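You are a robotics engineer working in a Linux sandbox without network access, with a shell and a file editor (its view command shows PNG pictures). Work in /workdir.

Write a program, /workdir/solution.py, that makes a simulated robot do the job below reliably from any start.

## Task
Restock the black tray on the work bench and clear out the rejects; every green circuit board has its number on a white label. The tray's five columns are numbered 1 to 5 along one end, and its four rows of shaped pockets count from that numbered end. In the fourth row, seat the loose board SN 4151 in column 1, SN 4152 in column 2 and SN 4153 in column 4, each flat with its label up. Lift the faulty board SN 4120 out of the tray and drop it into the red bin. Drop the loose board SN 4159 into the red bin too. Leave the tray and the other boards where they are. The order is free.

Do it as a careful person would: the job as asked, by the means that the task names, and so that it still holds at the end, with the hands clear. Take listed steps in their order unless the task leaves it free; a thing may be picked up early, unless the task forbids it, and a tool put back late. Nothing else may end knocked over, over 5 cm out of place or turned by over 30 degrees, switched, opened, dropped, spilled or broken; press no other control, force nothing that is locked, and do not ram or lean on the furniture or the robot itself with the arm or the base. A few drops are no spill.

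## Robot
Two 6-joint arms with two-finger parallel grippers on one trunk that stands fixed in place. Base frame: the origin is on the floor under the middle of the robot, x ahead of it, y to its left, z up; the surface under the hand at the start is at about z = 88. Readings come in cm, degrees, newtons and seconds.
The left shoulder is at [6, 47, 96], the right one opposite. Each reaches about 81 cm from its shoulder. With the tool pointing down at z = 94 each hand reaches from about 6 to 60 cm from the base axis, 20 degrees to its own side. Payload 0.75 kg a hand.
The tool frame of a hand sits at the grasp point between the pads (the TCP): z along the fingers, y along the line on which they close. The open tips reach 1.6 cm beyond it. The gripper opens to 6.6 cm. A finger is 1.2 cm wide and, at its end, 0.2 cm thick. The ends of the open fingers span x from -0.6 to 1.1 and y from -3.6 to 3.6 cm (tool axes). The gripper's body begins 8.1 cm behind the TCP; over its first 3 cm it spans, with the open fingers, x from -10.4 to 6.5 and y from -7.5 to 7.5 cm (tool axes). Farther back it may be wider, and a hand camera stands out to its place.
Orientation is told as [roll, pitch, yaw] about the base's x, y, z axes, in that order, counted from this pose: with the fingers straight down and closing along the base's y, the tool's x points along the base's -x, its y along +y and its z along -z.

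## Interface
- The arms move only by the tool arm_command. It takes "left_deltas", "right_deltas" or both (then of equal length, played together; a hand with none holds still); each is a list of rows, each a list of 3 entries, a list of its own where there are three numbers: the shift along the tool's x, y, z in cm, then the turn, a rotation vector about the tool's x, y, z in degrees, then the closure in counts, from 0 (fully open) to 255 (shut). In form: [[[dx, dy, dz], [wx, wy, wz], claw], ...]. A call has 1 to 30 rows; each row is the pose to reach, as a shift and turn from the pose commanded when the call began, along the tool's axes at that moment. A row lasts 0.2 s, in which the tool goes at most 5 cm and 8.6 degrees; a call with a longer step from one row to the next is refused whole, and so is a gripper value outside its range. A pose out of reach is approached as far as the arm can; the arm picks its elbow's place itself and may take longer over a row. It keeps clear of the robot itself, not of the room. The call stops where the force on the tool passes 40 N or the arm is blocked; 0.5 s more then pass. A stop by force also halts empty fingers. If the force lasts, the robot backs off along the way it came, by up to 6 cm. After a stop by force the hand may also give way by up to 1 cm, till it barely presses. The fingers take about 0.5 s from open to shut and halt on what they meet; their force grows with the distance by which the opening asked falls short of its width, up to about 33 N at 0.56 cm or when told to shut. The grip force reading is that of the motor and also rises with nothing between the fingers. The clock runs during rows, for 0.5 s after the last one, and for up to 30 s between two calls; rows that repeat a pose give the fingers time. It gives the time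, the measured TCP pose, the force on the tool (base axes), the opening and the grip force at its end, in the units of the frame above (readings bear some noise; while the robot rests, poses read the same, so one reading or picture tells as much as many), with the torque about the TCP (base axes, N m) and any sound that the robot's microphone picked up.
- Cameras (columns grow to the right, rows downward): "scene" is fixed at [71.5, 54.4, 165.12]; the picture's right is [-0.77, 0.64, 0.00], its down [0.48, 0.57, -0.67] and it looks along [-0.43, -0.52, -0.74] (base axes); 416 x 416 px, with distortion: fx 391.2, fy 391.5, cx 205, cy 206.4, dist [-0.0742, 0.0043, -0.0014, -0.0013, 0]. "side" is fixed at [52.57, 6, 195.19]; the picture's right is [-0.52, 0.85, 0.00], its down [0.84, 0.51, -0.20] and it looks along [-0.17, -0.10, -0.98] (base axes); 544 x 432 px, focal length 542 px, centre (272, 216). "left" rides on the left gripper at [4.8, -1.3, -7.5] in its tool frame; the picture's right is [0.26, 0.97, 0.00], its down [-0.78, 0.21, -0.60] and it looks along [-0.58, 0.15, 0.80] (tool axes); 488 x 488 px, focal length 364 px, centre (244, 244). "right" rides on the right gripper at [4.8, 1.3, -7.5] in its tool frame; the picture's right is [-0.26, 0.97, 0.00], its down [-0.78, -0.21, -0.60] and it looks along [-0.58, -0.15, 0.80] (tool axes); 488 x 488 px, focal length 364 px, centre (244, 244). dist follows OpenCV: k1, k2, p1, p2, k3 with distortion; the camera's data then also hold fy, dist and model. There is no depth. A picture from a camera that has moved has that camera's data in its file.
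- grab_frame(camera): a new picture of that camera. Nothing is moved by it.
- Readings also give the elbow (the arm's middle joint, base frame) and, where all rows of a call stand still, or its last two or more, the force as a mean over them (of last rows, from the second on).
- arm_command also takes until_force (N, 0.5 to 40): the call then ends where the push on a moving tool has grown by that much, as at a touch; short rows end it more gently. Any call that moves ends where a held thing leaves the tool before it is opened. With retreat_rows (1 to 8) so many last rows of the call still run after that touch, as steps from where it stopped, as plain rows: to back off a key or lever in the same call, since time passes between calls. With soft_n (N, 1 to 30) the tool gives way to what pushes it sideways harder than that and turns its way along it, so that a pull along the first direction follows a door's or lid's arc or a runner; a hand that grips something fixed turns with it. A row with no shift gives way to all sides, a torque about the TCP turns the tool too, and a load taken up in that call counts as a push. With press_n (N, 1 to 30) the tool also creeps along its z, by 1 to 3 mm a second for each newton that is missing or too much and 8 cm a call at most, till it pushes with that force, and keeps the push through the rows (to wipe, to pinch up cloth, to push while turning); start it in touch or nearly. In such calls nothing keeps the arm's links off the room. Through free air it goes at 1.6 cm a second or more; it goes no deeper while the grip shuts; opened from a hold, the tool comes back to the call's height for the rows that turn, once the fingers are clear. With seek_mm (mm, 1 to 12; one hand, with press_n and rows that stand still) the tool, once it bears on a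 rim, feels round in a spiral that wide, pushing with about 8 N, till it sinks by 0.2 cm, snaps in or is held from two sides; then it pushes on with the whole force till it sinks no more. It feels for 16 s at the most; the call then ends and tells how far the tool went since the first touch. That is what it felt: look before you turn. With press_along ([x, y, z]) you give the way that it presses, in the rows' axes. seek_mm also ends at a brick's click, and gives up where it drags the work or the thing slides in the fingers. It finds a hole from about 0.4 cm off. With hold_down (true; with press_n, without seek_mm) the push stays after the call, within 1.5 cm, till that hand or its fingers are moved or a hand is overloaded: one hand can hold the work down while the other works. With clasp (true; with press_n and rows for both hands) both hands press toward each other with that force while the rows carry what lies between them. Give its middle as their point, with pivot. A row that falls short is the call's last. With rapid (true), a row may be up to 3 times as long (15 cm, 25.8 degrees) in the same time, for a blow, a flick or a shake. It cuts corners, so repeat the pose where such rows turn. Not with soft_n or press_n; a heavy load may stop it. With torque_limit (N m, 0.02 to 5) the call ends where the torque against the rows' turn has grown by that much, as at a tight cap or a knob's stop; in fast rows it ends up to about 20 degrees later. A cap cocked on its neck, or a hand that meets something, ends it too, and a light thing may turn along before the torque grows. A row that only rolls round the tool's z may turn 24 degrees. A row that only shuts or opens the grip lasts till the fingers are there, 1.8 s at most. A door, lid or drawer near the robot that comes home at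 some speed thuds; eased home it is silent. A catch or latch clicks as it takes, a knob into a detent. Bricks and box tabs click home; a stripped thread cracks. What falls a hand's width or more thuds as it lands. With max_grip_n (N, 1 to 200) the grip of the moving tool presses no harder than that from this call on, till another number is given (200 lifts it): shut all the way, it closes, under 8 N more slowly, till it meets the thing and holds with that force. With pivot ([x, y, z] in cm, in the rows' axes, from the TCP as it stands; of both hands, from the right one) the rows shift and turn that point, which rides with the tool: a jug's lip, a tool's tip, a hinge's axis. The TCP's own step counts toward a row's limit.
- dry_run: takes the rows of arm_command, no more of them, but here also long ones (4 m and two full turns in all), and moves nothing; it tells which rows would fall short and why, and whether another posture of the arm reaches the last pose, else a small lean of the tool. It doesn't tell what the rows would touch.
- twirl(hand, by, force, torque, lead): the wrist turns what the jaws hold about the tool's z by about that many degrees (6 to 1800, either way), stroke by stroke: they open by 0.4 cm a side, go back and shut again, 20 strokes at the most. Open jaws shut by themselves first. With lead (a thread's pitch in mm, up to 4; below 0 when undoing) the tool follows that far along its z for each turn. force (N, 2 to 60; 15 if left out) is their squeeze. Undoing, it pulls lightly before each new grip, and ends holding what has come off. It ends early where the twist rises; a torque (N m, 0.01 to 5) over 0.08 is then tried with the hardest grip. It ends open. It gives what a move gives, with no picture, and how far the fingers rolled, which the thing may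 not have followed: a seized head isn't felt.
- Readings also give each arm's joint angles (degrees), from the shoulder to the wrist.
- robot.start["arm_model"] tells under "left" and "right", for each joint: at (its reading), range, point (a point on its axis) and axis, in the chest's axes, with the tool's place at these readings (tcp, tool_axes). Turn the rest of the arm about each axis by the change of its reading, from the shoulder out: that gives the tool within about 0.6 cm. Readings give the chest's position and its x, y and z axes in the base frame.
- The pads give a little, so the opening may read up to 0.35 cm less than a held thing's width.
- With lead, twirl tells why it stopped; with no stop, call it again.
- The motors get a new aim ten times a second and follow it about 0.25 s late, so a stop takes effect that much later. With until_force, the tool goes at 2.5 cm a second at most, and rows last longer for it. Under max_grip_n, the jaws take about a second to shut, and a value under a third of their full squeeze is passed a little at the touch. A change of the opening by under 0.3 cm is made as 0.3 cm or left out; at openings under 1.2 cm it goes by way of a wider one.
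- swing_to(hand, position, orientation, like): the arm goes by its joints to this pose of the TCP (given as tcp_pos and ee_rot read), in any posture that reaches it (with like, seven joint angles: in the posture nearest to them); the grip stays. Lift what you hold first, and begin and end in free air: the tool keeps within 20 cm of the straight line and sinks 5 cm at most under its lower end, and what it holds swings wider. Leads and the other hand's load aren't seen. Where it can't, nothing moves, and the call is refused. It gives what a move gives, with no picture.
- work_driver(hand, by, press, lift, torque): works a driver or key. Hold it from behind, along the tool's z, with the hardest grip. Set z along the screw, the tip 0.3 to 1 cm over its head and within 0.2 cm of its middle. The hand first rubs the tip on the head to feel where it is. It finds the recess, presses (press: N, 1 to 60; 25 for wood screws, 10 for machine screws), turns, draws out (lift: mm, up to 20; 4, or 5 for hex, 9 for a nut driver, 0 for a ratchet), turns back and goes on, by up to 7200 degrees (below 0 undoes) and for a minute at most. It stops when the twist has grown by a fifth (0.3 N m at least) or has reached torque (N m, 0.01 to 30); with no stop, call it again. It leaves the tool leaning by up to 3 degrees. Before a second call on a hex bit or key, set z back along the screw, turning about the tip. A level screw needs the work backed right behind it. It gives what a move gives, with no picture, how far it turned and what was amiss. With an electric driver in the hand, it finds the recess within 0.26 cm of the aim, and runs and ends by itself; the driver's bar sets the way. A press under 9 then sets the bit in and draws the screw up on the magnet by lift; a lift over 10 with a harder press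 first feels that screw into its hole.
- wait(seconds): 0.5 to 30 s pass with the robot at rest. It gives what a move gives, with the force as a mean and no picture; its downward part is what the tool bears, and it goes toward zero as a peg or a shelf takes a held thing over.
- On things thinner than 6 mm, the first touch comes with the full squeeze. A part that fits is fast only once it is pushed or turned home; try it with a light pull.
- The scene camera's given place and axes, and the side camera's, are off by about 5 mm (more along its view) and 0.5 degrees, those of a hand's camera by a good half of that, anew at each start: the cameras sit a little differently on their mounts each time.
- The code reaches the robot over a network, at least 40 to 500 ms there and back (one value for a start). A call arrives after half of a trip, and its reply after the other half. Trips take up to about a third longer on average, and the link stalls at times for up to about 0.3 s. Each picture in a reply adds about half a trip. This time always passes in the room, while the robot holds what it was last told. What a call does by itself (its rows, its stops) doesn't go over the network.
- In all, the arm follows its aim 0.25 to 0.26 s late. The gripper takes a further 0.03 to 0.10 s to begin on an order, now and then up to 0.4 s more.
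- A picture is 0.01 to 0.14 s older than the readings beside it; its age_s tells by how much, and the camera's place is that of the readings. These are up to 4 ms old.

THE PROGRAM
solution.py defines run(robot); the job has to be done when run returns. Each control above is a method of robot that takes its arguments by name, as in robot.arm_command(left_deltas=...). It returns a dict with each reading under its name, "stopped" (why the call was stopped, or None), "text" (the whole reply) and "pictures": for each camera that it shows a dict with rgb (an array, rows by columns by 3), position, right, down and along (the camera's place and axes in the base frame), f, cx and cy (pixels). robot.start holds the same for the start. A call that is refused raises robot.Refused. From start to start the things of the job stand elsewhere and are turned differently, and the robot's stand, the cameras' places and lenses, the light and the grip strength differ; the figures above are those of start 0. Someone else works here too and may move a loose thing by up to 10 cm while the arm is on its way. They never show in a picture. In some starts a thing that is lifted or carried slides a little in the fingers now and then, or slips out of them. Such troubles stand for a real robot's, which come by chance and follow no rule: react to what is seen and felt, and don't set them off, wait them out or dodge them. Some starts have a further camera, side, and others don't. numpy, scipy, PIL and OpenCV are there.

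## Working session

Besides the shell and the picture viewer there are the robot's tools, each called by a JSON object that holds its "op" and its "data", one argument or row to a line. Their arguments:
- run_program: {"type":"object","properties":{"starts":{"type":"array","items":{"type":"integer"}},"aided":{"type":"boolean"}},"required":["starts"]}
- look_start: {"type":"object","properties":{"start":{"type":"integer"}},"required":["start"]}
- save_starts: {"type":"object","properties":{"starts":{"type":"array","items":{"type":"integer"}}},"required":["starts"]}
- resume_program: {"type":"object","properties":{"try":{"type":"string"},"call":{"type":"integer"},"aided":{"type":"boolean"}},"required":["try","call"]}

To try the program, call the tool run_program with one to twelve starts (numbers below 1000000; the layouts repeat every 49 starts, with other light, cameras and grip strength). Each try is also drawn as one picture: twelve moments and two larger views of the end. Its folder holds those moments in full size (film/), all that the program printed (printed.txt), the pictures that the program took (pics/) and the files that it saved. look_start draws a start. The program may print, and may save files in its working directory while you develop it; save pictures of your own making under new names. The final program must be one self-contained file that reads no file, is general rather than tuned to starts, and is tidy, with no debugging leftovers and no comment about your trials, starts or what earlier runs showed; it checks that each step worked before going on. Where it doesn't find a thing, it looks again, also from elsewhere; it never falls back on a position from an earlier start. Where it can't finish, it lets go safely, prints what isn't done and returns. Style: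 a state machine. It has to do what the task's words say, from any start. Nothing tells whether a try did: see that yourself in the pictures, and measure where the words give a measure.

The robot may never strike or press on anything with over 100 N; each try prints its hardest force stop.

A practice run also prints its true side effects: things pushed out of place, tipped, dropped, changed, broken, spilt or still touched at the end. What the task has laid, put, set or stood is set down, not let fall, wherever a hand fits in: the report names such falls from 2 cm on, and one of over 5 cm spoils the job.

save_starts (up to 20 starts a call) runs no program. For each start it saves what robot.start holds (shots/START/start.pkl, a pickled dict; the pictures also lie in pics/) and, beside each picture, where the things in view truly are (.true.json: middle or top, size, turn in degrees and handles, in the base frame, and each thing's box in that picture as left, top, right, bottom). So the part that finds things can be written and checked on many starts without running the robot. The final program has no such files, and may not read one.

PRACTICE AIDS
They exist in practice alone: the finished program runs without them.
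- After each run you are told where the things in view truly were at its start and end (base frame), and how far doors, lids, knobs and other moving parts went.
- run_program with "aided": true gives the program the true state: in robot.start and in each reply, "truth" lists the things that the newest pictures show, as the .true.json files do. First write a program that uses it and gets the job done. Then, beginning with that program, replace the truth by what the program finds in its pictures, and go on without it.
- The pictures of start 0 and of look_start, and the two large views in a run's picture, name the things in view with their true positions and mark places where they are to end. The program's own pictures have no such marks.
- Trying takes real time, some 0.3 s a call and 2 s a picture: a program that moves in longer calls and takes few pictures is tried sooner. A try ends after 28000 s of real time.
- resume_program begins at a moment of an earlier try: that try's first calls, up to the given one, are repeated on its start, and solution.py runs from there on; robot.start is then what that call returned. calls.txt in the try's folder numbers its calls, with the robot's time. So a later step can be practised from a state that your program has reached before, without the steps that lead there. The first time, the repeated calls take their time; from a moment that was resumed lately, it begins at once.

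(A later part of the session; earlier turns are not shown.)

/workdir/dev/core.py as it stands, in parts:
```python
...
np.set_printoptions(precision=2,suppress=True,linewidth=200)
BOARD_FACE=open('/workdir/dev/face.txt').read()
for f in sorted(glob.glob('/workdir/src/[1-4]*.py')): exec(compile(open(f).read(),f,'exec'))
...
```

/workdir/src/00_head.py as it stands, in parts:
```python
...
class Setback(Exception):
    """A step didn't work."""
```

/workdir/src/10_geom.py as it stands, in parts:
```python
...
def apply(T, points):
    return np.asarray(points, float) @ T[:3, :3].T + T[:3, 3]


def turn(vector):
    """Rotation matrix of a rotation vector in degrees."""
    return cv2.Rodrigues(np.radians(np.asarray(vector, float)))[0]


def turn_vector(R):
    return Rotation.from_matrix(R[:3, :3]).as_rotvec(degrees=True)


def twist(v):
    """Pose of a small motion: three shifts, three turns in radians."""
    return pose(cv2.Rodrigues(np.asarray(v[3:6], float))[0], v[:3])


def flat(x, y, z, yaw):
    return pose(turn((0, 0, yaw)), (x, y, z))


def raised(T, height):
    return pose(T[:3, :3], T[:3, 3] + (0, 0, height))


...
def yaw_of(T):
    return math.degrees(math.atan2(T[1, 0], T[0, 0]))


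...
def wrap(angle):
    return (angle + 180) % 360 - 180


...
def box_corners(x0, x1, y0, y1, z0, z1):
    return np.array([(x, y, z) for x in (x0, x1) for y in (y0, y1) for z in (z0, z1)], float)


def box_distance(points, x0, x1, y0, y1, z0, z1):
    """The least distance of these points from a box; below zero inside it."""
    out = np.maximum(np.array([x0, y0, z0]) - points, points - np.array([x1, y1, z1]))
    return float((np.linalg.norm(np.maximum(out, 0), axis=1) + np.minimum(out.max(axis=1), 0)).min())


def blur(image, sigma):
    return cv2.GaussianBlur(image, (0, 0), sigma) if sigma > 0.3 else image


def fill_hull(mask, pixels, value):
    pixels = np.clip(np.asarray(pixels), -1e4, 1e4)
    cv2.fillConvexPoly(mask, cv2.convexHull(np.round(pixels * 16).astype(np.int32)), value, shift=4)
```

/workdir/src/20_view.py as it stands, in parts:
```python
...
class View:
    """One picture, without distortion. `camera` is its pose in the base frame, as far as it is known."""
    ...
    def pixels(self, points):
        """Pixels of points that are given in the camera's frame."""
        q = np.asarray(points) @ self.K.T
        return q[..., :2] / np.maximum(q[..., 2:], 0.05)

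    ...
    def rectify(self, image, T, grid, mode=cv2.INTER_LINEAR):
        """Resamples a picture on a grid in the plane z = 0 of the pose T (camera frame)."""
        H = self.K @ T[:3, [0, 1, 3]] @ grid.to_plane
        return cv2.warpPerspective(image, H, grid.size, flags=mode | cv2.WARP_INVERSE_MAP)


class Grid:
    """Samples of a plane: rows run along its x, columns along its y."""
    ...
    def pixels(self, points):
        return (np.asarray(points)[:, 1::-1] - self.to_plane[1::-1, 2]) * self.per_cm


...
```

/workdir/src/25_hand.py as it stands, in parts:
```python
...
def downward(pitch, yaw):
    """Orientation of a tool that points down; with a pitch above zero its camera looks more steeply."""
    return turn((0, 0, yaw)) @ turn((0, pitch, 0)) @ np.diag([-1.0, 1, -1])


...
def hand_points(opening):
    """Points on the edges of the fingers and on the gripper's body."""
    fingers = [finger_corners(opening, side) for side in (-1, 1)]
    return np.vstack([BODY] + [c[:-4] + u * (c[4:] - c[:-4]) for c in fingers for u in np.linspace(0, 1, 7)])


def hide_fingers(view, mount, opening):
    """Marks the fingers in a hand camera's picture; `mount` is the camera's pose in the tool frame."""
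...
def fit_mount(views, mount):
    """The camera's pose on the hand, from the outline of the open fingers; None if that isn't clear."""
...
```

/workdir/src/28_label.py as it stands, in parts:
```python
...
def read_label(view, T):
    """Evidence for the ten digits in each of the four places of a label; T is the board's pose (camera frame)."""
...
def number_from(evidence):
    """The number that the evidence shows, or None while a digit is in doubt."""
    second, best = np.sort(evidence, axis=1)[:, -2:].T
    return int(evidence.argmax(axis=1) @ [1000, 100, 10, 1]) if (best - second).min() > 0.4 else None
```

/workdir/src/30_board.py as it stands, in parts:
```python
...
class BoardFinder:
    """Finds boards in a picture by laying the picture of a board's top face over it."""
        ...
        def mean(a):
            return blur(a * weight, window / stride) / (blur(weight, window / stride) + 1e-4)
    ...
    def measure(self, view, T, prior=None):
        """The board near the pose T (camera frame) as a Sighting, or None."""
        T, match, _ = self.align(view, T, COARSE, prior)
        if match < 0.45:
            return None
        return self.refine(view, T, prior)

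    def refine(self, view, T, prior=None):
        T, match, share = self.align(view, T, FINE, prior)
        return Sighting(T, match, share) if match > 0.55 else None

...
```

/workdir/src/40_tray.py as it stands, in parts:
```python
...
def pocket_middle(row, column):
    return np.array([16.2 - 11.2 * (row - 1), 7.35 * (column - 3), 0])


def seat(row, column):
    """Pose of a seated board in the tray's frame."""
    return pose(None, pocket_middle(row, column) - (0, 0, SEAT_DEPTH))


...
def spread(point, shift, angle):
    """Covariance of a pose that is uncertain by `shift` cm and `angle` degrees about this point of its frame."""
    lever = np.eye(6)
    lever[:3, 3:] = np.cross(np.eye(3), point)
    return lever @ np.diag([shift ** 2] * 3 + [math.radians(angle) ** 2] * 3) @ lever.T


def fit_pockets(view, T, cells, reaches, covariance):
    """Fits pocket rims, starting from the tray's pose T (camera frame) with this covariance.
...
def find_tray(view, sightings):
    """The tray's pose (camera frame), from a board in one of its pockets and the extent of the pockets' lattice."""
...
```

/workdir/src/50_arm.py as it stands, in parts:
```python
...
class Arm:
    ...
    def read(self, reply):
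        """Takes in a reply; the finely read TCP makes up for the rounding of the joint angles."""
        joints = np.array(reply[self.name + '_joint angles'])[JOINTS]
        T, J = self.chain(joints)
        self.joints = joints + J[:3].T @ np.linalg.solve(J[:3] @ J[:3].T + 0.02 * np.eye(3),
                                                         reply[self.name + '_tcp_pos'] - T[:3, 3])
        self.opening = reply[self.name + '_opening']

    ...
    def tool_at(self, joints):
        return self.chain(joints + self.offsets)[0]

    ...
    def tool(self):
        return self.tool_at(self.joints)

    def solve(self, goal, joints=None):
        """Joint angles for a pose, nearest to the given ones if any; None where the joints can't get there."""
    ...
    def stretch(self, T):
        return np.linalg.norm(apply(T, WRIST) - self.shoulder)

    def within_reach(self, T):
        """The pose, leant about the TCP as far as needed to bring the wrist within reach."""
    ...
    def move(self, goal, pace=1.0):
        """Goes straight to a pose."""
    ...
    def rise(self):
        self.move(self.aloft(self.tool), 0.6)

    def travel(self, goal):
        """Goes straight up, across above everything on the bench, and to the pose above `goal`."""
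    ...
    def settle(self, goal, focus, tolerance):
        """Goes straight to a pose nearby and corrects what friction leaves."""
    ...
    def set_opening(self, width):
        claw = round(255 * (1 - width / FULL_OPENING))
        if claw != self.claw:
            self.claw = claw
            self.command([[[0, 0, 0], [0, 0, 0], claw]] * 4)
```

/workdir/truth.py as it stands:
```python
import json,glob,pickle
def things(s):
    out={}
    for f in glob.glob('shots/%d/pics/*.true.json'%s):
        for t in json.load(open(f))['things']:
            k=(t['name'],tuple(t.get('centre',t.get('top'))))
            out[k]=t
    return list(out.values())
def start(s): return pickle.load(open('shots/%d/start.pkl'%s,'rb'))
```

```bash
cd /workdir; cat > src/45_bin.py <<'E'
# ---------------------------------------------------------------- the bin
# Bin frame: origin in the middle of its foot, x along its long side.

BIN_SIZE, BIN_HEIGHT, BIN_WALL = (8.0, 5.75), 6.0, 0.6
BIN_BOX = box_corners(-BIN_SIZE[0], BIN_SIZE[0], -BIN_SIZE[1], BIN_SIZE[1], 0, BIN_HEIGHT)


def find_bin(view, bench, expected=None):
    """The pose (base frame) of the red bin and whether the picture leaves no doubt about it; None without a bin."""
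    r, g, b = cv2.split(blur(view.rgb, 1))
    eye = view.camera[:3, 3]
    grid = Grid(eye[0] - 45, eye[0] + 45, eye[1] - 45, eye[1] + 45, 3)
    T = inv(view.camera) @ flat(0, 0, bench + BIN_HEIGHT, 0)
    seen = view.rectify(view.clear, T, grid, cv2.INTER_NEAREST) * (T[2, 0] * grid.x + T[2, 1] * grid.y + T[2, 3] > 3)
    red = view.rectify((r - np.maximum(g, b) > 0.2 * (r + 30)).astype(np.uint8), T, grid, cv2.INTER_NEAREST) * seen
    if not red.any():
        return None
    _, labels = cv2.connectedComponents(cv2.dilate(red, np.ones((13, 13), np.uint8)))
    red *= labels == np.bincount(labels[red > 0]).argmax()
    if red.sum() < 30 * grid.per_cm ** 2:
        return None
    patch = np.zeros_like(red)
    fill_hull(patch, np.argwhere(red)[:, ::-1], 1)
    patch *= seen

    def mismatch(place):
        P = apply(flat(place[0], place[1], bench, place[2]), BIN_BOX)
        outline = np.zeros_like(red)
        fill_hull(outline, grid.pixels(eye + (P - eye) * (eye[2] - bench - BIN_HEIGHT) / (eye[2] - P[:, 2:])), 1)
        return cv2.countNonZero((outline & seen) ^ patch) / grid.per_cm ** 2

    steps = np.vstack([np.zeros(3), np.diag([1, 1, 8]), -np.diag([1, 1, 8])])

    def climb(place):
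        for size in (1, 0.5, 0.25, 0.12):
            for _ in range(10):
                step = min(size * steps, key=lambda step: mismatch(place + step))
                place = place + step
                if not step.any():
                    break
        return place

    def differ(a, b):
        return np.linalg.norm(a[:2] - b[:2]) > 1.5 or abs(wrap(2 * (a[2] - b[2]))) > 24

    places = [climb(np.array([grid.x[patch > 0].mean(), grid.y[patch > 0].mean(), yaw])) for yaw in (0, 45, 90, 135)]
    best = min(places, key=mismatch)
    if expected is not None:
        known = np.array([*expected[:2, 3], yaw_of(expected)])
        near = climb(known)
        if not differ(near, known) and mismatch(near) < mismatch(best) + 3:
            best, places = near, []
    rivals = [best + step for step in steps[1:]] + [place for place in places if differ(place, best)]
    sure = mismatch(best) < 0.14 * patch.sum() / grid.per_cm ** 2 and min(map(mismatch, rivals)) > mismatch(best) + 2
    return flat(best[0], best[1], bench, best[2]), sure

E
cat > src/60_scene.py <<'E'
# ---------------------------------------------------------------- what is known about the bench

class Fix(namedtuple('Fix', 'arm joints seen')):
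    """A pose as a hand's camera saw it. In the base frame it follows the arm's latest calibration."""

    @property
    def camera(self):
        return self.arm.tool_at(self.joints) @ self.arm.mount

    @property
    def pose(self):
        return self.camera @ self.seen


class Board:
    def __init__(self):
        self.fix, self.evidence, self.visits = None, np.zeros((4, 10)), 0

    @property
    def pose(self):
        return self.fix.pose

    @property
    def number(self):
        return number_from(self.evidence)

    def note(self, arm, view, T):
        self.fix = Fix(arm, arm.joints, T)
        self.evidence += read_label(view, T)


class Scene:
    """Takes the pictures and keeps track of the tray, the bin and the boards."""

    def __init__(self, robot, arms):
        self.robot, self.arms, self.finder = robot, arms, BoardFinder()
        self.bench, self.boards = BENCH, []
        self.bin, self.bin_sure = None, False
        self.tray_fix = self.tray_covariance = None
        self.tray_seen = False                              # in the latest picture
        self.tray_fixes, self.bench_fixes = [], []          # what the calibration rests on
        self.open_views = {arm: [] for arm in arms}         # kept until the camera's place on the hand is known

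    @property
    def tray(self):
        return self.tray_fix.pose

    def look(self, arm):
        """A new picture of this hand's camera. It updates the held board and the tray."""
        view = View(self.robot.grab_frame(camera=arm.name)['pictures'][arm.name])
        if arm in self.open_views and arm.opening > FULL_OPENING - 0.08:
            self.open_views[arm] = self.open_views[arm][-9:] + [view]
            mount = fit_mount(self.open_views[arm], arm.mount)
            if mount is not None:
                arm.mount = mount
                del self.open_views[arm]
        view.camera = arm.tool @ arm.mount
        hide_fingers(view, arm.mount, arm.opening)
        if arm.load is not None:
            self.follow_load(arm, view)
        self.tray_seen = self.tray_fix is not None and self.follow_tray(arm, view)
        return view

    def follow_load(self, arm, view):
        expected = inv(arm.mount) @ arm.load
        sighting = self.finder.refine(view, expected)
        if sighting is None or sighting.match < 0.8:
            sighting = self.finder.measure(view, expected)
        if sighting is None or arm.opening < 0.8 or box_distance(apply(inv(arm.mount @ sighting.pose), [TIP]), *CONNECTOR) > 0.5:
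            raise Setback('the board is not in the fingers as it should be')
        arm.load = arm.mount @ sighting.pose
        outline = np.vstack([np.c_[BOARD_OUTLINE, np.full(6, z)] for z in (0, -BOARD_THICKNESS)])
        hidden = np.zeros_like(view.clear)
        for points in [outline[[0, 1, 4, 5, 6, 7, 10, 11]], outline[[1, 2, 3, 4, 7, 8, 9, 10]]] + [box_corners(*part) for part in TALL_PARTS]:
            fill_hull(hidden, view.pixels(apply(sighting.pose, points)), 1)
        view.clear[cv2.dilate(hidden, np.ones((9, 9), np.uint8)) > 0] = 0

    def follow_tray(self, arm, view):
        """Refines the tray's pose from the pocket rims in view; tells whether that worked."""
        T = inv(view.camera) @ self.tray
        eye = inv(T)[:3, 3]
        shift, angle = gap(self.tray_fix.camera, view.camera) if self.tray_fix.arm is arm else (100, 100)
        doubt = min(0.01 + 0.008 * shift + 0.003 * angle, 0.6)
        covariance = self.tray_covariance + spread(eye * (1, 1, 0), doubt, 1.5 * doubt)
        for reaches, extra in (((4, 3), 0), ((9, 5, 3), 0.2), ((18, 10, 5, 3), 0.6)):
            if extra or doubt < 0.06:
                fitted, looked, found, posterior = fit_pockets(view, T, POCKETS, reaches, covariance + spread(eye * (1, 1, 0), extra, extra))
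                if looked.sum() < 30:
                    break
                if found.sum() > max(0.65 * looked.sum(), 25 + 50 * extra):
                    self.tray_fix, self.tray_covariance = Fix(arm, arm.joints, fitted), posterior
                    return True
        return False

    def search(self, view):
        return self.finder.search(view, (self.bench + BOARD_THICKNESS, self.bench + INSERT_HEIGHT - 0.5))

    def search_tray(self, arm, view, sightings):
        """Finds the tray without any expectation of where it is."""
        T = find_tray(view, sightings)
        if T is not None:
            self.tray_fix, self.tray_covariance = Fix(arm, arm.joints, T), spread(inv(T)[:3, 3] * (1, 1, 0), 0.3, 0.5)
            self.tray_seen = self.follow_tray(arm, view)

    def spot_bin(self, view):
        """Updates the bin; tells whether this picture shows it beyond doubt."""
        found = find_bin(view, self.bench, self.bin if self.bin_sure else None)
        if found and (found[1] or not self.bin_sure or np.linalg.norm(found[0][:2, 3] - self.bin[:2, 3]) > 4):
            self.bin, self.bin_sure = found
        return bool(found and found[1])

    def scan(self, arm, view):
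        """Takes in all that a picture shows."""
        sightings = self.search(view)
        if not self.tray_seen:
            self.search_tray(arm, view, sightings)
        self.spot_bin(view)
        for sighting in sightings:
            if np.linalg.norm(sighting.pose[:3, 3]) < 48:
                T = view.camera @ sighting.pose
                board = next((b for b in self.boards if np.all(np.less(gap(b.pose, T), (3, 25)))), None)
                if board is None:
                    board = Board()
                    self.boards.append(board)
                board.note(arm, view, sighting.pose)

    def watch(self, arm, view, board):
        """Measures a board where it is expected; tells whether it is there."""
        expected = inv(view.camera) @ board.pose
        sightings = [self.finder.refine(view, expected)]
        if sightings[0] is None or sightings[0].match < 0.8:
            sightings.append(self.finder.measure(view, expected))
        best = max(filter(None, sightings), key=lambda s: s.match, default=None)
        if best is None or best.match < 0.65 or gap(best.pose, expected)[0] > 3:
            return False
        board.note(arm, view, best.pose)
        return True

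    def calibrate(self):
        """Finds the joints' offsets that make all sightings agree on one tray and on a level bench."""
        anchor = self.tray_fixes[-1].pose

        def residuals(x):
            self.arms[0].offsets, self.arms[1].offsets, self.bench = x[:6], x[6:12], BENCH + x[12]
            tray = anchor @ twist(x[13:])
            errors = [x[:12] / 2.5, [x[12] / 0.4, (tray[2, 3] - self.bench - INSERT_HEIGHT) / 0.15], tray[2, :2] / 0.006]
            for fix in self.tray_fixes:
                T, point = fix.pose, inv(fix.seen)[:3, 3] * (1, 1, 0)
                errors += [(apply(T, point) - apply(tray, point)) / 0.15, turn_vector(inv(tray) @ T) / 0.25]
            for fix in self.bench_fixes:
                T = fix.pose
                errors += [[(T[2, 3] - self.bench - BOARD_THICKNESS) / 0.25], T[2, :2] / 0.015]
            return np.concatenate(errors)
        start = np.r_[self.arms[0].offsets, self.arms[1].offsets, self.bench - BENCH, np.zeros(6)]
        return residuals(least_squares(residuals, start, loss='soft_l1', f_scale=2, x_scale='jac', max_nfev=20, ftol=1e-4).x)

    # -- where things are

    def pocket_of(self, board, leeway=1.5):
        """The pocket in or on which this board lies, or None."""
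        at = apply(inv(self.tray), board.pose[:3, 3])
        return next((p for p in POCKETS if np.linalg.norm((at - pocket_middle(*p))[:2]) < leeway), None)

    def seated(self, board, pocket):
        """Whether the board lies flat on the supports of this pocket."""
        corners = apply(inv(self.tray @ seat(*pocket)) @ board.pose, np.c_[BOARD_OUTLINE, np.zeros(6)])
        return np.abs(corners[:, :2] - BOARD_OUTLINE).max() < 0.8 and np.abs(corners[:, 2]).max() < 0.45

    def in_bin(self, board):
        return self.bin is not None and np.all(np.abs(apply(inv(self.bin), board.pose[:3, 3])[:2]) < BIN_SIZE)

    def clearance(self, points):
        """The least distance of these points from the walls of the tray and of the bin."""
        rims = [(self.tray, TRAY_OUTER, TRAY_INNER, TRAY_RIM)]
        if self.bin is not None:
            rims.append((self.bin, BIN_SIZE, np.subtract(BIN_SIZE, BIN_WALL), BIN_HEIGHT))
        least = np.inf
        for T, (x, y), (inner_x, inner_y), top in rims:
            local = apply(inv(T), points)
            local[:, :2] = np.abs(local[:, :2])
            least = min(least, box_distance(local, inner_x, x, -y, y, -50, top), box_distance(local, -x, x, inner_y, y, -50, top))
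        return least

E
cat > src/70_job.py <<'E'
# ---------------------------------------------------------------- grips

GRIP_POINT = np.array([-3.415, -0.95, 0.5])       # where the fingertips go, in the board's frame
WIDE_GRIP, NARROW_GRIP = 2.9, 2.3                 # openings on the bench and in a pocket


def grip_pose(lean, tip=0, skew=0):
    """The tool's pose in the frame of a board that it takes by the connector.

    The fingers lean along the connector and stay so in the grip; tip and skew vanish as they close."""
    R = downward(lean, -90) @ turn((tip, 0, 0)) @ turn((0, 0, skew))
    return pose(R, GRIP_POINT - R @ TIP)


GRIPS = sorted((abs(lean) / 10 + abs(tip) / 3 + abs(skew) / 4, lean, tip, skew) for lean in range(-30, 31, 5)
               for tip in (-12, -8, -4, 0, 4, 8, 12) for skew in (-12, -8, -4, 0, 4, 8, 12))


def strain(scene, arm, tool, opening):
    """How awkward a pose of the tool is: 0 with room and reach to spare, infinite where it can't be taken."""
    points = apply(tool, hand_points(opening))
    room = scene.clearance(points)
    if room < 0.3 or arm.stretch(raised(tool, 2.5)) > REACH or arm.solve(tool) is None:
        return np.inf
    return 6 * max(0, 1.2 - room) ** 2 + max(0, scene.bench + 7 - points[:len(BODY), 2].min())


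def plan_grip(scene, arm, board, opening, destination):
    """The best grip on a board at this pose that also suits its pose at the destination (if any); or None."""
    best, least, at_destination = None, np.inf, {}
    for cost, lean, tip, skew in GRIPS:
        if cost >= least:
            break
        if lean not in at_destination:
            at_destination[lean] = 0 if destination is None else strain(scene, arm, destination @ grip_pose(lean), NARROW_GRIP)
        cost += at_destination[lean]
        if cost < least:
            cost += strain(scene, arm, board @ grip_pose(lean, tip, skew), opening)
        if cost < least:
            best, least = grip_pose(lean, tip, skew), cost
    return best


# ---------------------------------------------------------------- the job

class Order:
    def __init__(self, number, from_tray, destination):
        self.number, self.from_tray, self.destination = number, from_tray, destination
        self.done, self.tries = False, 0

    def __str__(self):
        if self.destination == BIN:
            return f'SN {self.number} into the bin'
        return f'SN {self.number} into row {self.destination[0]}, column {self.destination[1]}'


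MAX_TRIES, MAX_SETBACKS = 7, 30
# Views of the tray that calibrate an arm: x and height in the tray's frame, pitch and yaw.
TRAY_VIEWS = [(-24, 22, 10, 0), (-18, 14, 30, 0), (-18, 12, 15, -45), (-19, 10, 0, -90), (-14, 15, 25, -90), (-20, 15, 10, 50)]
# Places from which the bench is searched, in the tray's frame, on each arm's side.
LOOKOUTS = [(-16, 30), (-16, 43), (-4, 34), (-28, 34), (-20, 9), (-4, 9), (-4, 50), (-28, 52), (-36, 10)]


class Job:
    """The state machine: each state is a method that returns the next one."""

    def __init__(self, robot):
        self.arms = [Arm(robot, 'left'), Arm(robot, 'right')]
        self.scene = Scene(robot, self.arms)
        self.orders = [Order(*order) for order in ORDERS]
        self.arm = self.order = self.board = self.grip = self.origin = None
        self.lookouts, self.setbacks, self.reviews, self.calibrated = [], 0, 0, False

    def run(self):
        state = self.make_room
        while state:
            try:
                state = state()
            except Setback as setback:
                print(f'Setback in {state.__name__}: {setback}')
                self.setbacks += 1
                state = self.recover if self.setbacks < MAX_SETBACKS + 5 else None
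        undone = [str(order) for order in self.orders if not order.done]
        print('Not done: ' + '; '.join(undone) if undone else 'The job is done.')

    # -- helpers

    def park(self, arm):
        arm.travel(pose(downward(0, 0), (32, arm.side * 42, BENCH + 23)))

    def use(self, arm):
        """Makes this arm the working one; the other gets out of its way."""
        if self.arm not in (None, arm):
            self.park(self.arm)
        self.arm = arm

    def nearest_arms(self, point):
        return sorted(self.arms, key=lambda arm: np.linalg.norm(arm.shoulder - point))

    def look_from(self, arm, T):
        self.use(arm)
        arm.travel(T)
        return self.scene.look(arm)

    def lookout(self, point, height, yaw):
        """An arm and the pose from which its camera looks down at this point."""
        arm = self.nearest_arms(point)[0]
        R = downward(22, yaw)
        eye = R @ arm.mount[:3, :3] @ (0, -0.3, 1)
        position = np.array([*point[:2], self.scene.bench]) - eye * height / -eye[2] - R @ arm.mount[:3, 3]
        out = position[:2] - arm.shoulder[:2]
        position[:2] = arm.shoulder[:2] + out * np.clip(np.linalg.norm(out), 24, 54) / np.linalg.norm(out)
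        return arm, pose(R, position)

    def plan_search(self, near=None):
        """Lines up the views of a search: first round a likely place, then over the whole bench."""
        self.lookouts = [] if near is None else [self.lookout(near, 30, yaw) for yaw in (0, -70, 70)]
        self.lookouts += [self.lookout(apply(self.scene.tray, (x, side * y, 0)), 33, yaw)
                          for yaw in (0, -50) for x, y in LOOKOUTS for side in (1, -1)]

    def open_orders(self):
        return [order for order in self.orders if not order.done and order.tries < MAX_TRIES]

    def seat_of(self, order):
        return None if order.destination == BIN else self.scene.tray @ seat(*order.destination)

    def opening_for(self, board):
        sunk = self.scene.pocket_of(board) and apply(inv(self.scene.tray) @ board.pose, GRIP_POINT)[2] < 0.1
        return NARROW_GRIP if sunk else WIDE_GRIP

    # -- states: getting ready

    def make_room(self):
        for arm in self.arms:
            arm.set_opening(FULL_OPENING)
            self.park(arm)
        return self.locate_tray

    def locate_tray(self):
        for x, y, yaw in itertools.product((32, 42), (10, -10, 25, -25), (0, -40)):
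            arm = self.arms[y < 0]
            view = self.look_from(arm, pose(downward(10, yaw), (x, y, BENCH + 27)))
            self.scene.search_tray(arm, view, self.scene.search(view))
            if self.scene.tray_seen:
                return self.calibrate
        print('The tray was not found.')
        return self.finish

    def calibrate(self):
        scene = self.scene
        for arm in sorted(self.arms, key=lambda arm: arm is not self.arm):
            for x, height, pitch, yaw in TRAY_VIEWS:
                view = self.look_from(arm, pose(downward(pitch, yaw), apply(scene.tray, (x, 3 + 9 * arm.side, height))))
                if not scene.tray_seen:
                    scene.search_tray(arm, view, scene.search(view))
                if scene.tray_seen:
                    scene.tray_fixes.append(scene.tray_fix)
                    scene.calibrate()
            if sum(fix.arm is arm for fix in scene.tray_fixes) < 3:
                raise Setback(f'the {arm.name} camera saw too little of the tray')
            arm, T = self.lookout(apply(scene.tray, (-14, 33 * arm.side, 0)), 30, 0)
            scene.scan(arm, self.look_from(arm, T))
            scene.calibrate()
        self.calibrated = True
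        self.plan_search()
        return self.choose

    # -- states: finding the next board

    def choose(self):
        scene, orders = self.scene, self.open_orders()
        if not orders:
            return self.review
        candidates = []
        for board in scene.boards:
            order = next((order for order in orders if order.number == board.number), None)
            pocket = scene.pocket_of(board)
            if order:
                wanted = scene.bin_sure or order.destination != BIN
            elif pocket:
                wanted = board.number is None and any(order.from_tray or pocket == order.destination for order in orders)
            else:
                wanted = board.number is None and not scene.in_bin(board)
            if wanted and board.visits < 3:
                away = np.linalg.norm(board.pose[:3, 3] - self.nearest_arms(board.pose[:3, 3])[0].shoulder)
                other = self.nearest_arms(board.pose[:3, 3])[0] is not self.arm
                candidates.append((100 * (pocket is not None) + 60 * other + away, board))
        if candidates:
            self.board = min(candidates, key=lambda candidate: candidate[0])[1]
            return self.inspect
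        return self.search if self.lookouts else self.review

    def search(self):
        scene = self.scene
        arm, T = self.lookouts.pop(0)
        view = self.look_from(arm, T)
        scene.scan(arm, view)
        for yaw in (0, -90, 45):
            if scene.bin is not None and not scene.bin_sure:
                scene.spot_bin(self.look_from(*self.lookout(scene.bin[:3, 3], 34, yaw)))
        return self.choose

    def inspect(self):
        """Reads the board's label from above."""
        scene, board = self.scene, self.board
        arm = self.nearest_arms(board.pose[:3, 3])[0]
        board.visits += 1
        self.use(arm)
        level = flat(*board.pose[:3, 3], yaw_of(board.pose))
        view = self.look_from(arm, level @ grip_pose(*[(0, 0, 0), (15, 0, 25), (10, 0, -25)][board.visits - 1]))
        if not scene.watch(arm, view, board):
            scene.boards.remove(board)
            self.plan_search(board.pose[:3, 3])
            return self.search
        self.order = next((order for order in self.open_orders() if order.number == board.number), None)
        if self.order is None:
            return self.choose
        board.visits = 0
        self.order.from_tray = False
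        if scene.in_bin(board) if self.order.destination == BIN else scene.seated(board, self.order.destination):
            self.order.done = True
            return self.choose
        return self.approach if scene.bin_sure or self.order.destination != BIN else self.choose

    # -- states: picking

    def approach(self):
        """Chooses the arm and the grip, and brings the fingers over the connector."""
        scene, board = self.scene, self.board
        self.order.tries += 1
        opening = self.opening_for(board)
        for arm in self.nearest_arms(board.pose[:3, 3]):
            self.grip = plan_grip(scene, arm, board.pose, opening, self.seat_of(self.order))
            if self.grip is not None:
                break
        else:
            raise Setback('no grip suits both the board and its destination')
        self.use(arm)
        arm.set_opening(opening)
        planned = board.pose
        view = self.look_from(arm, planned @ self.grip)
        if not scene.watch(arm, view, board) or np.any(np.greater(gap(planned, board.pose), (1.2, 6))):
            raise Setback('the board is no longer where it was')
        return self.take

    def take(self):
        """Lowers the fingers round the connector, checking by eye at each stage, and closes them."""
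        scene, arm, board = self.scene, self.arm, self.board
        planned = board.pose
        for height, tolerance in ((2.8, 0.5), (1.1, 0.16), (0, 0.2)):
            for attempt in range(5):
                arm.settle(raised(board.pose @ self.grip, height), TIP, tolerance / 2)
                if not scene.watch(arm, scene.look(arm), board) or np.any(np.greater(gap(planned, board.pose), (1.0, 8))):
                    raise Setback('the board has moved')
                miss = np.linalg.norm(arm.miss(arm.within_reach(raised(board.pose @ self.grip, height)), TIP)[0])
                if miss < tolerance * (1 + 0.25 * attempt):
                    break
            else:
                raise Setback('the fingers do not get to the connector')
        if board.number != self.order.number:
            raise Setback('the label reads differently from close by')
        self.origin = board.pose
        arm.set_opening(0)
        if not 1.1 < arm.opening < 2.0:
            raise Setback(f'the fingers closed to {arm.opening} cm')
        arm.load = inv(arm.tool) @ board.pose
        return self.lift

    def lift(self):
        arm = self.arm
        arm.move(raised(arm.tool, 2), 0.3)
        self.scene.look(arm)
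        arm.rise()
        self.scene.look(arm)
        return self.carry_to_bin if self.order.destination == BIN else self.carry_to_pocket

    # -- states: seating

    def carry_to_pocket(self):
        scene, arm = self.scene, self.arm
        for _ in range(2):
            self.look_from(arm, self.seat_of(self.order) @ inv(arm.load))
            if scene.tray_seen:
                return self.insert
        raise Setback('the pocket is not in sight')

    def steer(self, target, height):
        """Moves the held board to this height over the pose target(), looks, and gives its corners' errors."""
        arm = self.arm
        arm.settle(raised(target(), height) @ inv(arm.load), apply(arm.load, (0, 0, 0)), 0.05)
        self.scene.look(arm)
        outline = np.c_[BOARD_OUTLINE, np.zeros(6)]
        return apply(inv(raised(target(), height)) @ arm.tool @ arm.load, outline) - outline

    def insert(self):
        """Lines the board up with the pocket's rim, then lowers it onto the supports."""
        for height, sideways, upright in ((3.2, 0.5, 0.6), (1.8, 0.1, 0.35), (0.7, 0.45, 0.4), (-0.05, 0.5, 0.3)):
            for attempt in range(6 if height > 1 else 2):
                errors = np.abs(self.steer(lambda: self.seat_of(self.order), height))
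                if errors[:, :2].max() < sideways + 0.015 * attempt and errors[:, 2].max() < upright:
                    break
            else:
                raise Setback('the board does not go into the pocket')
        return self.release

    def let_go(self, opening):
        arm = self.arm
        self.board.fix = Fix(arm, arm.joints, inv(arm.mount) @ arm.load)
        arm.load = None
        arm.set_opening(opening)
        arm.move(raised(arm.tool, 2), 0.3)
        arm.rise()

    def release(self):
        scene, arm = self.scene, self.arm
        self.let_go(NARROW_GRIP)
        if not scene.watch(arm, scene.look(arm), self.board) or not scene.seated(self.board, self.order.destination):
            raise Setback('the board is not seated')
        self.order.done = True
        return self.choose

    # -- states: discarding

    def place_in_bin(self):
        """The tool's pose that holds the board inside the bin."""
        scene, arm = self.scene, self.arm
        tools = [arm.within_reach(scene.bin @ flat(0, 0, 3.0, yaw) @ flat(0.7, 0, 0, 0) @ inv(arm.load)) for yaw in (0, 180)]
        options = [(joints, tool) for tool in tools if (joints := arm.solve(tool)) is not None]
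        if not options:
            raise Setback('the bin is out of reach')
        return min(options, key=lambda option: abs(option[0][5] - arm.joints[5]))[1]

    def carry_to_bin(self):
        scene, arm = self.scene, self.arm
        for height in (0, 14, 20):
            if scene.spot_bin(self.look_from(arm, raised(self.place_in_bin(), height))):
                return self.drop
        raise Setback('the bin is not in sight')

    def drop(self):
        scene, arm = self.scene, self.arm
        goal = self.place_in_bin()
        arm.travel(goal)
        arm.settle(goal, TIP, 0.4)
        self.let_go(WIDE_GRIP)
        view = scene.look(arm)
        scene.boards.remove(self.board)
        self.order.done = True
        return self.choose

    # -- states: trouble and the end

    def recover(self):
        scene, arm = self.scene, self.arm
        if arm is None:
            return self.make_room if self.setbacks < 3 else None
        if arm.load is not None:
            try:
                scene.look(arm)
            except Setback:
                self.board.fix = Fix(arm, arm.joints, inv(arm.mount) @ arm.load)
                arm.load = None
        if arm.load is not None:
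            self.order.tries += 1
            return self.lift if self.order.tries < MAX_TRIES else self.put_back
        if arm.claw == 255:
            arm.set_opening(NARROW_GRIP)
        arm.rise()
        if self.setbacks >= MAX_SETBACKS:
            return self.finish
        return self.choose if self.calibrated else self.locate_tray

    def put_back(self):
        arm = self.arm
        self.look_from(arm, self.origin @ inv(arm.load))
        for height in (1.8, 0):
            self.steer(lambda: self.origin, height)
        self.let_go(NARROW_GRIP)
        return self.choose

    def review(self):
        return self.finish

    def finish(self):
        if self.arm:
            self.park(self.arm)
        return None


def run(robot):
    Job(robot).run()
E
cat > dev/debug.py <<'E'

# ================= development only =================
import pickle, time, sys, traceback
np.set_printoptions(precision=2, suppress=True, linewidth=220)
_LOG = open('log.txt', 'w'); _REC = []; _ST = {'truth': None, 'state': '', 't': 0, 'n': 0, 'calls': 0}
def log(*a):
    print('%4d %6.1f' % (_ST['calls'], _ST['t']), *a, file=_LOG, flush=True)
class _Spy:
    def __init__(s, r): s.r = r; s.start = r.start; s.Refused = r.Refused
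    def __getattr__(s, name):
        def call(**kw):
            rep = getattr(s.r, name)(**kw)
            _ST['calls'] += 1
            _ST['t'] = rep.get('time_s', _ST['t'])
            if name == 'grab_frame':
                _ST['truth'] = rep.get('truth'); _ST['pic'] = rep['pictures'][kw['camera']]
            if rep.get('stopped'): log('STOPPED', rep['stopped'])
            _ST['rep'] = rep
            return rep
        return call
def _fmt(T): return '%s rpy%s' % (T[:3, 3], Rotation.from_matrix(T[:3, :3]).as_euler('xyz', degrees=True).round(1))
_look = Scene.look
def _look2(self, arm):
    err = None; view = None; before = self.tray if self.tray_fix else None; load0 = arm.load
    try:
        view = _look(self, arm)
    except Setback as e:
        err = e
    _ST['n'] += 1
    cv2.imwrite('p%03d.png' % _ST['n'], _ST['pic']['rgb'][..., ::-1])
    _REC.append(dict(n=_ST['n'], state=_ST['state'], arm=arm.name, joints=arm.joints, offsets=arm.offsets, tool=arm.tool, mount=arm.mount, opening=arm.opening, load=arm.load, load0=load0,
                     tray0=before, tray=self.tray if self.tray_fix else None, tray_seen=self.tray_seen, bin=self.bin, bench=self.bench, boards=[(b.pose, b.number) for b in self.boards],
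                     pic={k: v for k, v in _ST['pic'].items() if k != 'rgb'}, truth=_ST['truth'], calls=_ST['calls']))
    s = '  p%d %s tcp%s op%.2f' % (_ST['n'], arm.name[0], arm.tool[:3, 3], arm.opening)
    if self.tray_seen and before is not None:
        pt = apply(inv(before), arm.tool[:3, 3]) * (1, 1, 0); d = inv(before) @ self.tray
        L = spread(-pt, 1, 0) ; M = np.c_[np.eye(3), -np.cross(np.eye(3), pt)]
        s += ' tray d%s %.2f sd%s' % (apply(d, pt) - pt, gap(before, self.tray)[1], np.sqrt(np.diag(M @ self.tray_covariance @ M.T)))
    if arm.load is not None and not err:
        I = inv(arm.load); s += ' tip@board%s r%s' % (apply(I, TIP) - GRIP_POINT, turn_vector(inv(grip_pose(0)) @ I).round(1))
    log(s, err or '')
    if err: raise err
    return view
Scene.look = _look2
_watch = Scene.watch
def _watch2(self, arm, view, board):
    b = board.pose; ok = _watch(self, arm, view, board); I = inv(board.pose) @ arm.tool
    log('    watch', ok, board.number, _fmt(board.pose), 'd%.2f' % gap(b, board.pose)[0], 'tip', apply(I, TIP) - GRIP_POINT, turn_vector(inv(grip_pose(0)) @ I).round(1))
    return ok
Scene.watch = _watch2
_scan = Scene.scan
def _scan2(self, arm, view):
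    _scan(self, arm, view)
    log('    scan', [(tuple(b.pose[:3, 3].round(1).tolist()), round(yaw_of(b.pose)), b.number) for b in self.boards if not self.pocket_of(b)], [self.pocket_of(b) for b in self.boards if self.pocket_of(b)])
Scene.scan = _scan2
_spot = Scene.spot_bin
def _spot2(self, view):
    r = _spot(self, view)
    if self.bin is not None: log('    bin', r, self.bin_sure, self.bin[:2, 3], round(yaw_of(self.bin)))
    return r
Scene.spot_bin = _spot2
_cal = Scene.calibrate
def _cal2(self):
    r = _cal(self)
    if len(self.tray_fixes) in (6, 12): log('    cal', self.arms[0].offsets, self.arms[1].offsets, '%.2f' % self.bench, 'rms %.2f' % np.sqrt(np.mean(r[16:] ** 2)), _fmt(self.tray), [a.mount[:3, 3] - MOUNTS[a.name][:3, 3] for a in self.arms])
Scene.calibrate = _cal2
_steer = Job.steer
def _steer2(self, target, height):
    e = _steer(self, target, height)
    log('    steer h%.2f' % height, 'mean', e[[0, 1, 2]].mean(0), 'max', np.abs(e).max(0))
    return e
Job.steer = _steer2
_play = Arm.play
def _play2(self, path):
    q0, s0 = self.joints, self.slack
    _play(self, path)
    if VERBOSE: log('      play n%d' % len(path), path[-1] - q0, 'err', self.joints - path[-1], 's0', s0, 'xyz', self.tool[:3, 3] - self.tool_at(path[-1])[:3, 3])
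Arm.play = _play2
VERBOSE = True
def _wrap_state(name):
    f = getattr(Job, name)
    def g(self):
        _ST['state'] = name; log(name.upper(), self.order.number if self.order else '')
        try:
            return f(self)
        except Setback as e:
            log('SETBACK', name, e); raise
    g.__name__ = name
    setattr(Job, name, g)
for _n in 'make_room locate_tray calibrate search inspect approach take lift carry_to_pocket insert release carry_to_bin drop recover put_back review finish find_bin turn_over lay_aside'.split():
    if hasattr(Job, _n): _wrap_state(_n)
def run(robot):
    t = time.time()
    try:
        Job(_Spy(robot)).run()
    finally:
        pickle.dump(_REC, open('rec.pkl', 'wb'))
        print('pics', _ST['n'], 'calls', _ST['calls'], 'sim %.0f' % _ST['t'], 'real %.0f' % (time.time() - t))
E
cat > build.py <<'E'
import glob,sys,textwrap
parts=[open(f).read().strip('\n') for f in sorted(glob.glob('/workdir/src/*.py'))]
face=open('/workdir/dev/face.txt').read().replace('\n','')
data="# ---------------------------------------------------------------- data\n\n# The top face of a board, as a JPEG picture on FACE_GRID.\nBOARD_FACE = (\n"+'\n'.join("    '%s'"%l for l in textwrap.wrap(face,116))+")\n"
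s='\n\n\n'.join(parts)+'\n\n\n'+data
if 'dev' in sys.argv: s+=open('/workdir/dev/debug.py').read()
open('/workdir/solution.py','w').write(s)
compile(s,'solution.py','exec'); print(len(s.splitlines()),'lines')
E
python3 build.py dev
cat > dev/t15.py <<'E'
import sys,os; sys.path.insert(0,'/workdir'); os.chdir('/workdir')
from truth import start
S=start(6); os.chdir('/tmp')
import solution as m, numpy as np
class R:
    start=S
    class Refused(Exception): pass
for h in ('left','right'):
    a=m.Arm(R,h); print(a.joints-a.zero, a.tool[:3,3], S[h+'_tcp_pos'])
    for p in ((32,42,111),(30,5,94),(50,30,100),(25,38,92)):
        for yaw in (0,-90,90,170):
            q=a.solve(a.within_reach(m.pose(m.downward(0,yaw),(p[0],p[1]*a.side,p[2])))); print(p,yaw,q)
E
python3 dev/t15.py
```

```text
1565 lines
[-0.01 -0.01 -0.02  0.04 -0.05  0.03] [ 31.37  16.51 112.69] [31.37, 16.51, 112.69]
(32, 42, 111) 0 [ 10.86 -17.18  98.42   0.01  98.8   10.83]
(32, 42, 111) -90 [ 10.87 -17.2   98.44  -0.05  98.77 -79.16]
(32, 42, 111) 90 [ 10.83 -17.19  98.43   0.05  98.75 100.81]
(32, 42, 111) 170 None
(30, 5, 94) 0 [60.23 27.13 74.39  0.04 78.5  60.19]
(30, 5, 94) -90 [ 60.24  27.13  74.4   -0.02  78.51 -29.78]
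(30, 5, 94) 90 [ 60.23  27.1   74.44   0.02  78.42 150.19]
(30, 5, 94) 170 [  60.24   27.1    74.45   -0.04   78.42 -129.78]
(50, 30, 100) 0 [21.1  22.99 69.5   0.02 87.56 21.07]
(50, 30, 100) -90 [ 21.11  22.97  69.53  -0.04  87.52 -68.92]
(50, 30, 100) 90 [ 21.09  22.97  69.53   0.04  87.48 111.06]
(50, 30, 100) 170 [  21.1    22.95   69.56   -0.01   87.44 -168.93]
(25, 38, 92) 0 [ 25.32 -21.49 139.54   0.02  61.99  25.28]
(25, 38, 92) -90 [ 25.34 -21.51 139.55  -0.05  61.97 -64.66]
(25, 38, 92) 90 [ 25.29 -21.51 139.55   0.05  61.93 115.24]
(25, 38, 92) 170 [  25.31  -21.53  139.57   -0.01   61.91 -164.71]
[ 0.01  0.01 -0.05  0.01 -0.02 -0.03] [ 26.08 -64.84 111.94] [26.08, -64.84, 111.94]
(32, 42, 111) 0 [ 10.88 -17.12  98.35   0.01  98.81  10.82]
(32, 42, 111) -90 [ 10.88 -17.14  98.37   0.04  98.75 100.82]
(32, 42, 111) 90 [ 10.91 -17.12  98.35  -0.05  98.77 -79.17]
(32, 42, 111) 170 [  10.91  -17.14   98.37   -0.02   98.72 -159.16]
(30, 5, 94) 0 [60.23 27.16 74.34  0.04 78.52 60.16]
(30, 5, 94) -90 [ 60.24  27.14  74.37   0.02  78.45 150.17]
(30, 5, 94) 90 [ 60.24  27.17  74.31  -0.02  78.56 -29.82]
(30, 5, 94) 170 [  60.25   27.16   74.33   -0.05   78.49 -109.8 ]
(50, 30, 100) 0 [21.12 23.06 69.37  0.02 87.61 21.06]
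(50, 30, 100) -90 [ 21.12  23.03  69.42   0.04  87.53 111.06]
(50, 30, 100) 90 [ 21.14  23.06  69.37  -0.04  87.58 -68.93]
(50, 30, 100) 170 [  21.14   23.04   69.41   -0.03   87.51 -148.93]
(25, 38, 92) 0 [ 25.31 -21.45 139.48   0.02  62.01  25.24]
(25, 38, 92) -90 [ 25.32 -21.47 139.5    0.04  61.95 115.23]
(25, 38, 92) 90 [ 25.35 -21.45 139.48  -0.05  61.98 -64.7 ]
(25, 38, 92) 170 [  25.35  -21.47  139.5    -0.03   61.93 -144.7 ]
```

{"op": "run_program", "data": {
  "starts": [0],
  "aided": true
}}

```text
start 0: the program ran to its end; ended at 708 s after 371 calls; force stops 0; side effects: none; picture: runs/006_start0/film.png
truly, at the start (base frame, cm): circuit board middle [47.9, -28.1, 88.7], turned 88.0 degrees; bench tray pocket D1 top [32.6, -15.1, 91.1], turned 90.0 degrees; circuit board middle [40.4, -39.2, 88.7], turned 119.0 degrees; bench tray pocket D2 top [32.6, -7.8, 91.2], turned 90.0 degrees; circuit board middle [42.0, 25.6, 88.7], turned 90.0 degrees; bench tray pocket D4 top [32.6, 6.9, 91.3], turned 90.0 degrees; circuit board middle [32.6, 14.3, 92.0], turned 90.0 degrees; rework bin middle [29.5, 30.6, 91.0], turned -90.0 degrees; circuit board middle [42.0, 34.6, 88.7], turned 90.0 degrees; circuit board middle [32.6, -0.4, 91.9], turned 89.0 degrees; circuit board middle [43.9, -7.8, 91.9], turned 90.0 degrees; circuit board middle [43.8, 14.2, 92.0], turned 90.0 degrees; circuit board middle [43.8, 6.9, 92.0], turned 90.0 degrees; bench tray middle [50.0, -0.4, 91.9], turned 90.0 degrees; tester power switch middle [54.7, 26.0, 96.6], turned to 0.0 degrees (shut 0.0, open 90.0); circuit board middle [55.0, 14.2, 92.0], turned 90.0 degrees
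truly, at the end (base frame, cm): circuit board middle [47.9, -28.1, 88.7], turned 88.0 degrees; bench tray pocket D1 top [32.5, -15.1, 91.1], turned 90.0 degrees; circuit board middle [40.5, -39.2, 88.7], turned 119.0 degrees; bench tray pocket D2 top [32.6, -7.8, 91.2], turned 90.0 degrees; circuit board middle [32.6, 6.9, 92.0], turned 89.0 degrees; bench tray pocket D4 top [32.6, 6.9, 91.3], turned 90.0 degrees; circuit board middle [28.2, 30.7, 90.3], turned -173.0 degrees; rework bin middle [29.5, 30.6, 91.0], turned -90.0 degrees; circuit board middle [30.0, 29.5, 89.1], turned -1.0 degrees; white near button middle [29.4, -53.0, 90.4], slid to -0.0 (shut 0.0, open 0.4); drive switch middle [39.5, -53.5, 90.9], turned to 0.0 degrees (shut 0.0, open 90.0); black far button middle [29.4, -58.0, 90.4], slid to -0.0 (shut 0.0, open 0.4); green start button middle [54.5, 44.0, 96.1], slid to -0.0 (shut 0.0, open 0.4); clamp switch middle [39.5, -61.0, 90.9], turned to 0.0 degrees (shut 0.0, open 90.0); tester power switch middle [54.7, 26.0, 96.6], turned to 0.0 degrees (shut 0.0, open 90.0); red stop button middle [30.5, -69.5, 91.8], slid to 0.0 (shut 0.0, open 0.7)
truly, parts that move: tester power switch turns from 0 (shut) to 90 (open) degrees: 0 at the start, 0 to 0 on the way, 0 at the end; green start button slides from 0 (shut) to 4 (open) mm: -0 at the start, -0 to -0 on the way, -0 at the end; white near button slides from 0 (shut) to 4 (open) mm: -0 at the start, -0 to -0 on the way, -0 at the end; drive switch turns from 0 (shut) to 90 (open) degrees: 0 at the start, 0 to 0 on the way, 0 at the end; black far button slides from 0 (shut) to 4 (open) mm: -0 at the start, -0 to -0 on the way, -0 at the end; clamp switch turns from 0 (shut) to 90 (open) degrees: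 0 at the start, 0 to 0 on the way, 0 at the end; red stop button slides from 0 (shut) to 7 (open) mm: 0 at the start, 0 to 0 on the way, 0 at the end; test probes slides from 0 (shut) to 3 (open) mm: -0 at the start, -0 to -0 on the way, -0 at the end
Setback in carry_to_pocket: the pocket is not in sight
Setback in carry_to_pocket: the pocket is not in sight
Setback in carry_to_pocket: the pocket is not in sight
Setback in carry_to_pocket: the pocket is not in sight
Setback in carry_to_pocket: the pocket is not in sight
Setback in carry_to_pocket: the pocket is not in sight
Setback in carry_to_pocket: the pocket is not in sight
Setback in carry_to_pocket: the pocket is not in sight
Setback in carry_to_pocket: the pocket is not in sight
Setback in carry_to_pocket: the pocket is not in sight
Setback in carry_to_pocket: the pocket is not in sight
Setback in carry_to_pocket: the pocket is not in sight
Setback in carry_to_bin: the bin is not in sight
Setback in search: the place is out of the left arm's reach
Setback in search: the place is out of the left arm's reach
Not done: SN 4151 into row 4, column 1; SN 4152 into row 4, column 2
pics 144 calls 371 sim 708 real 1281
```

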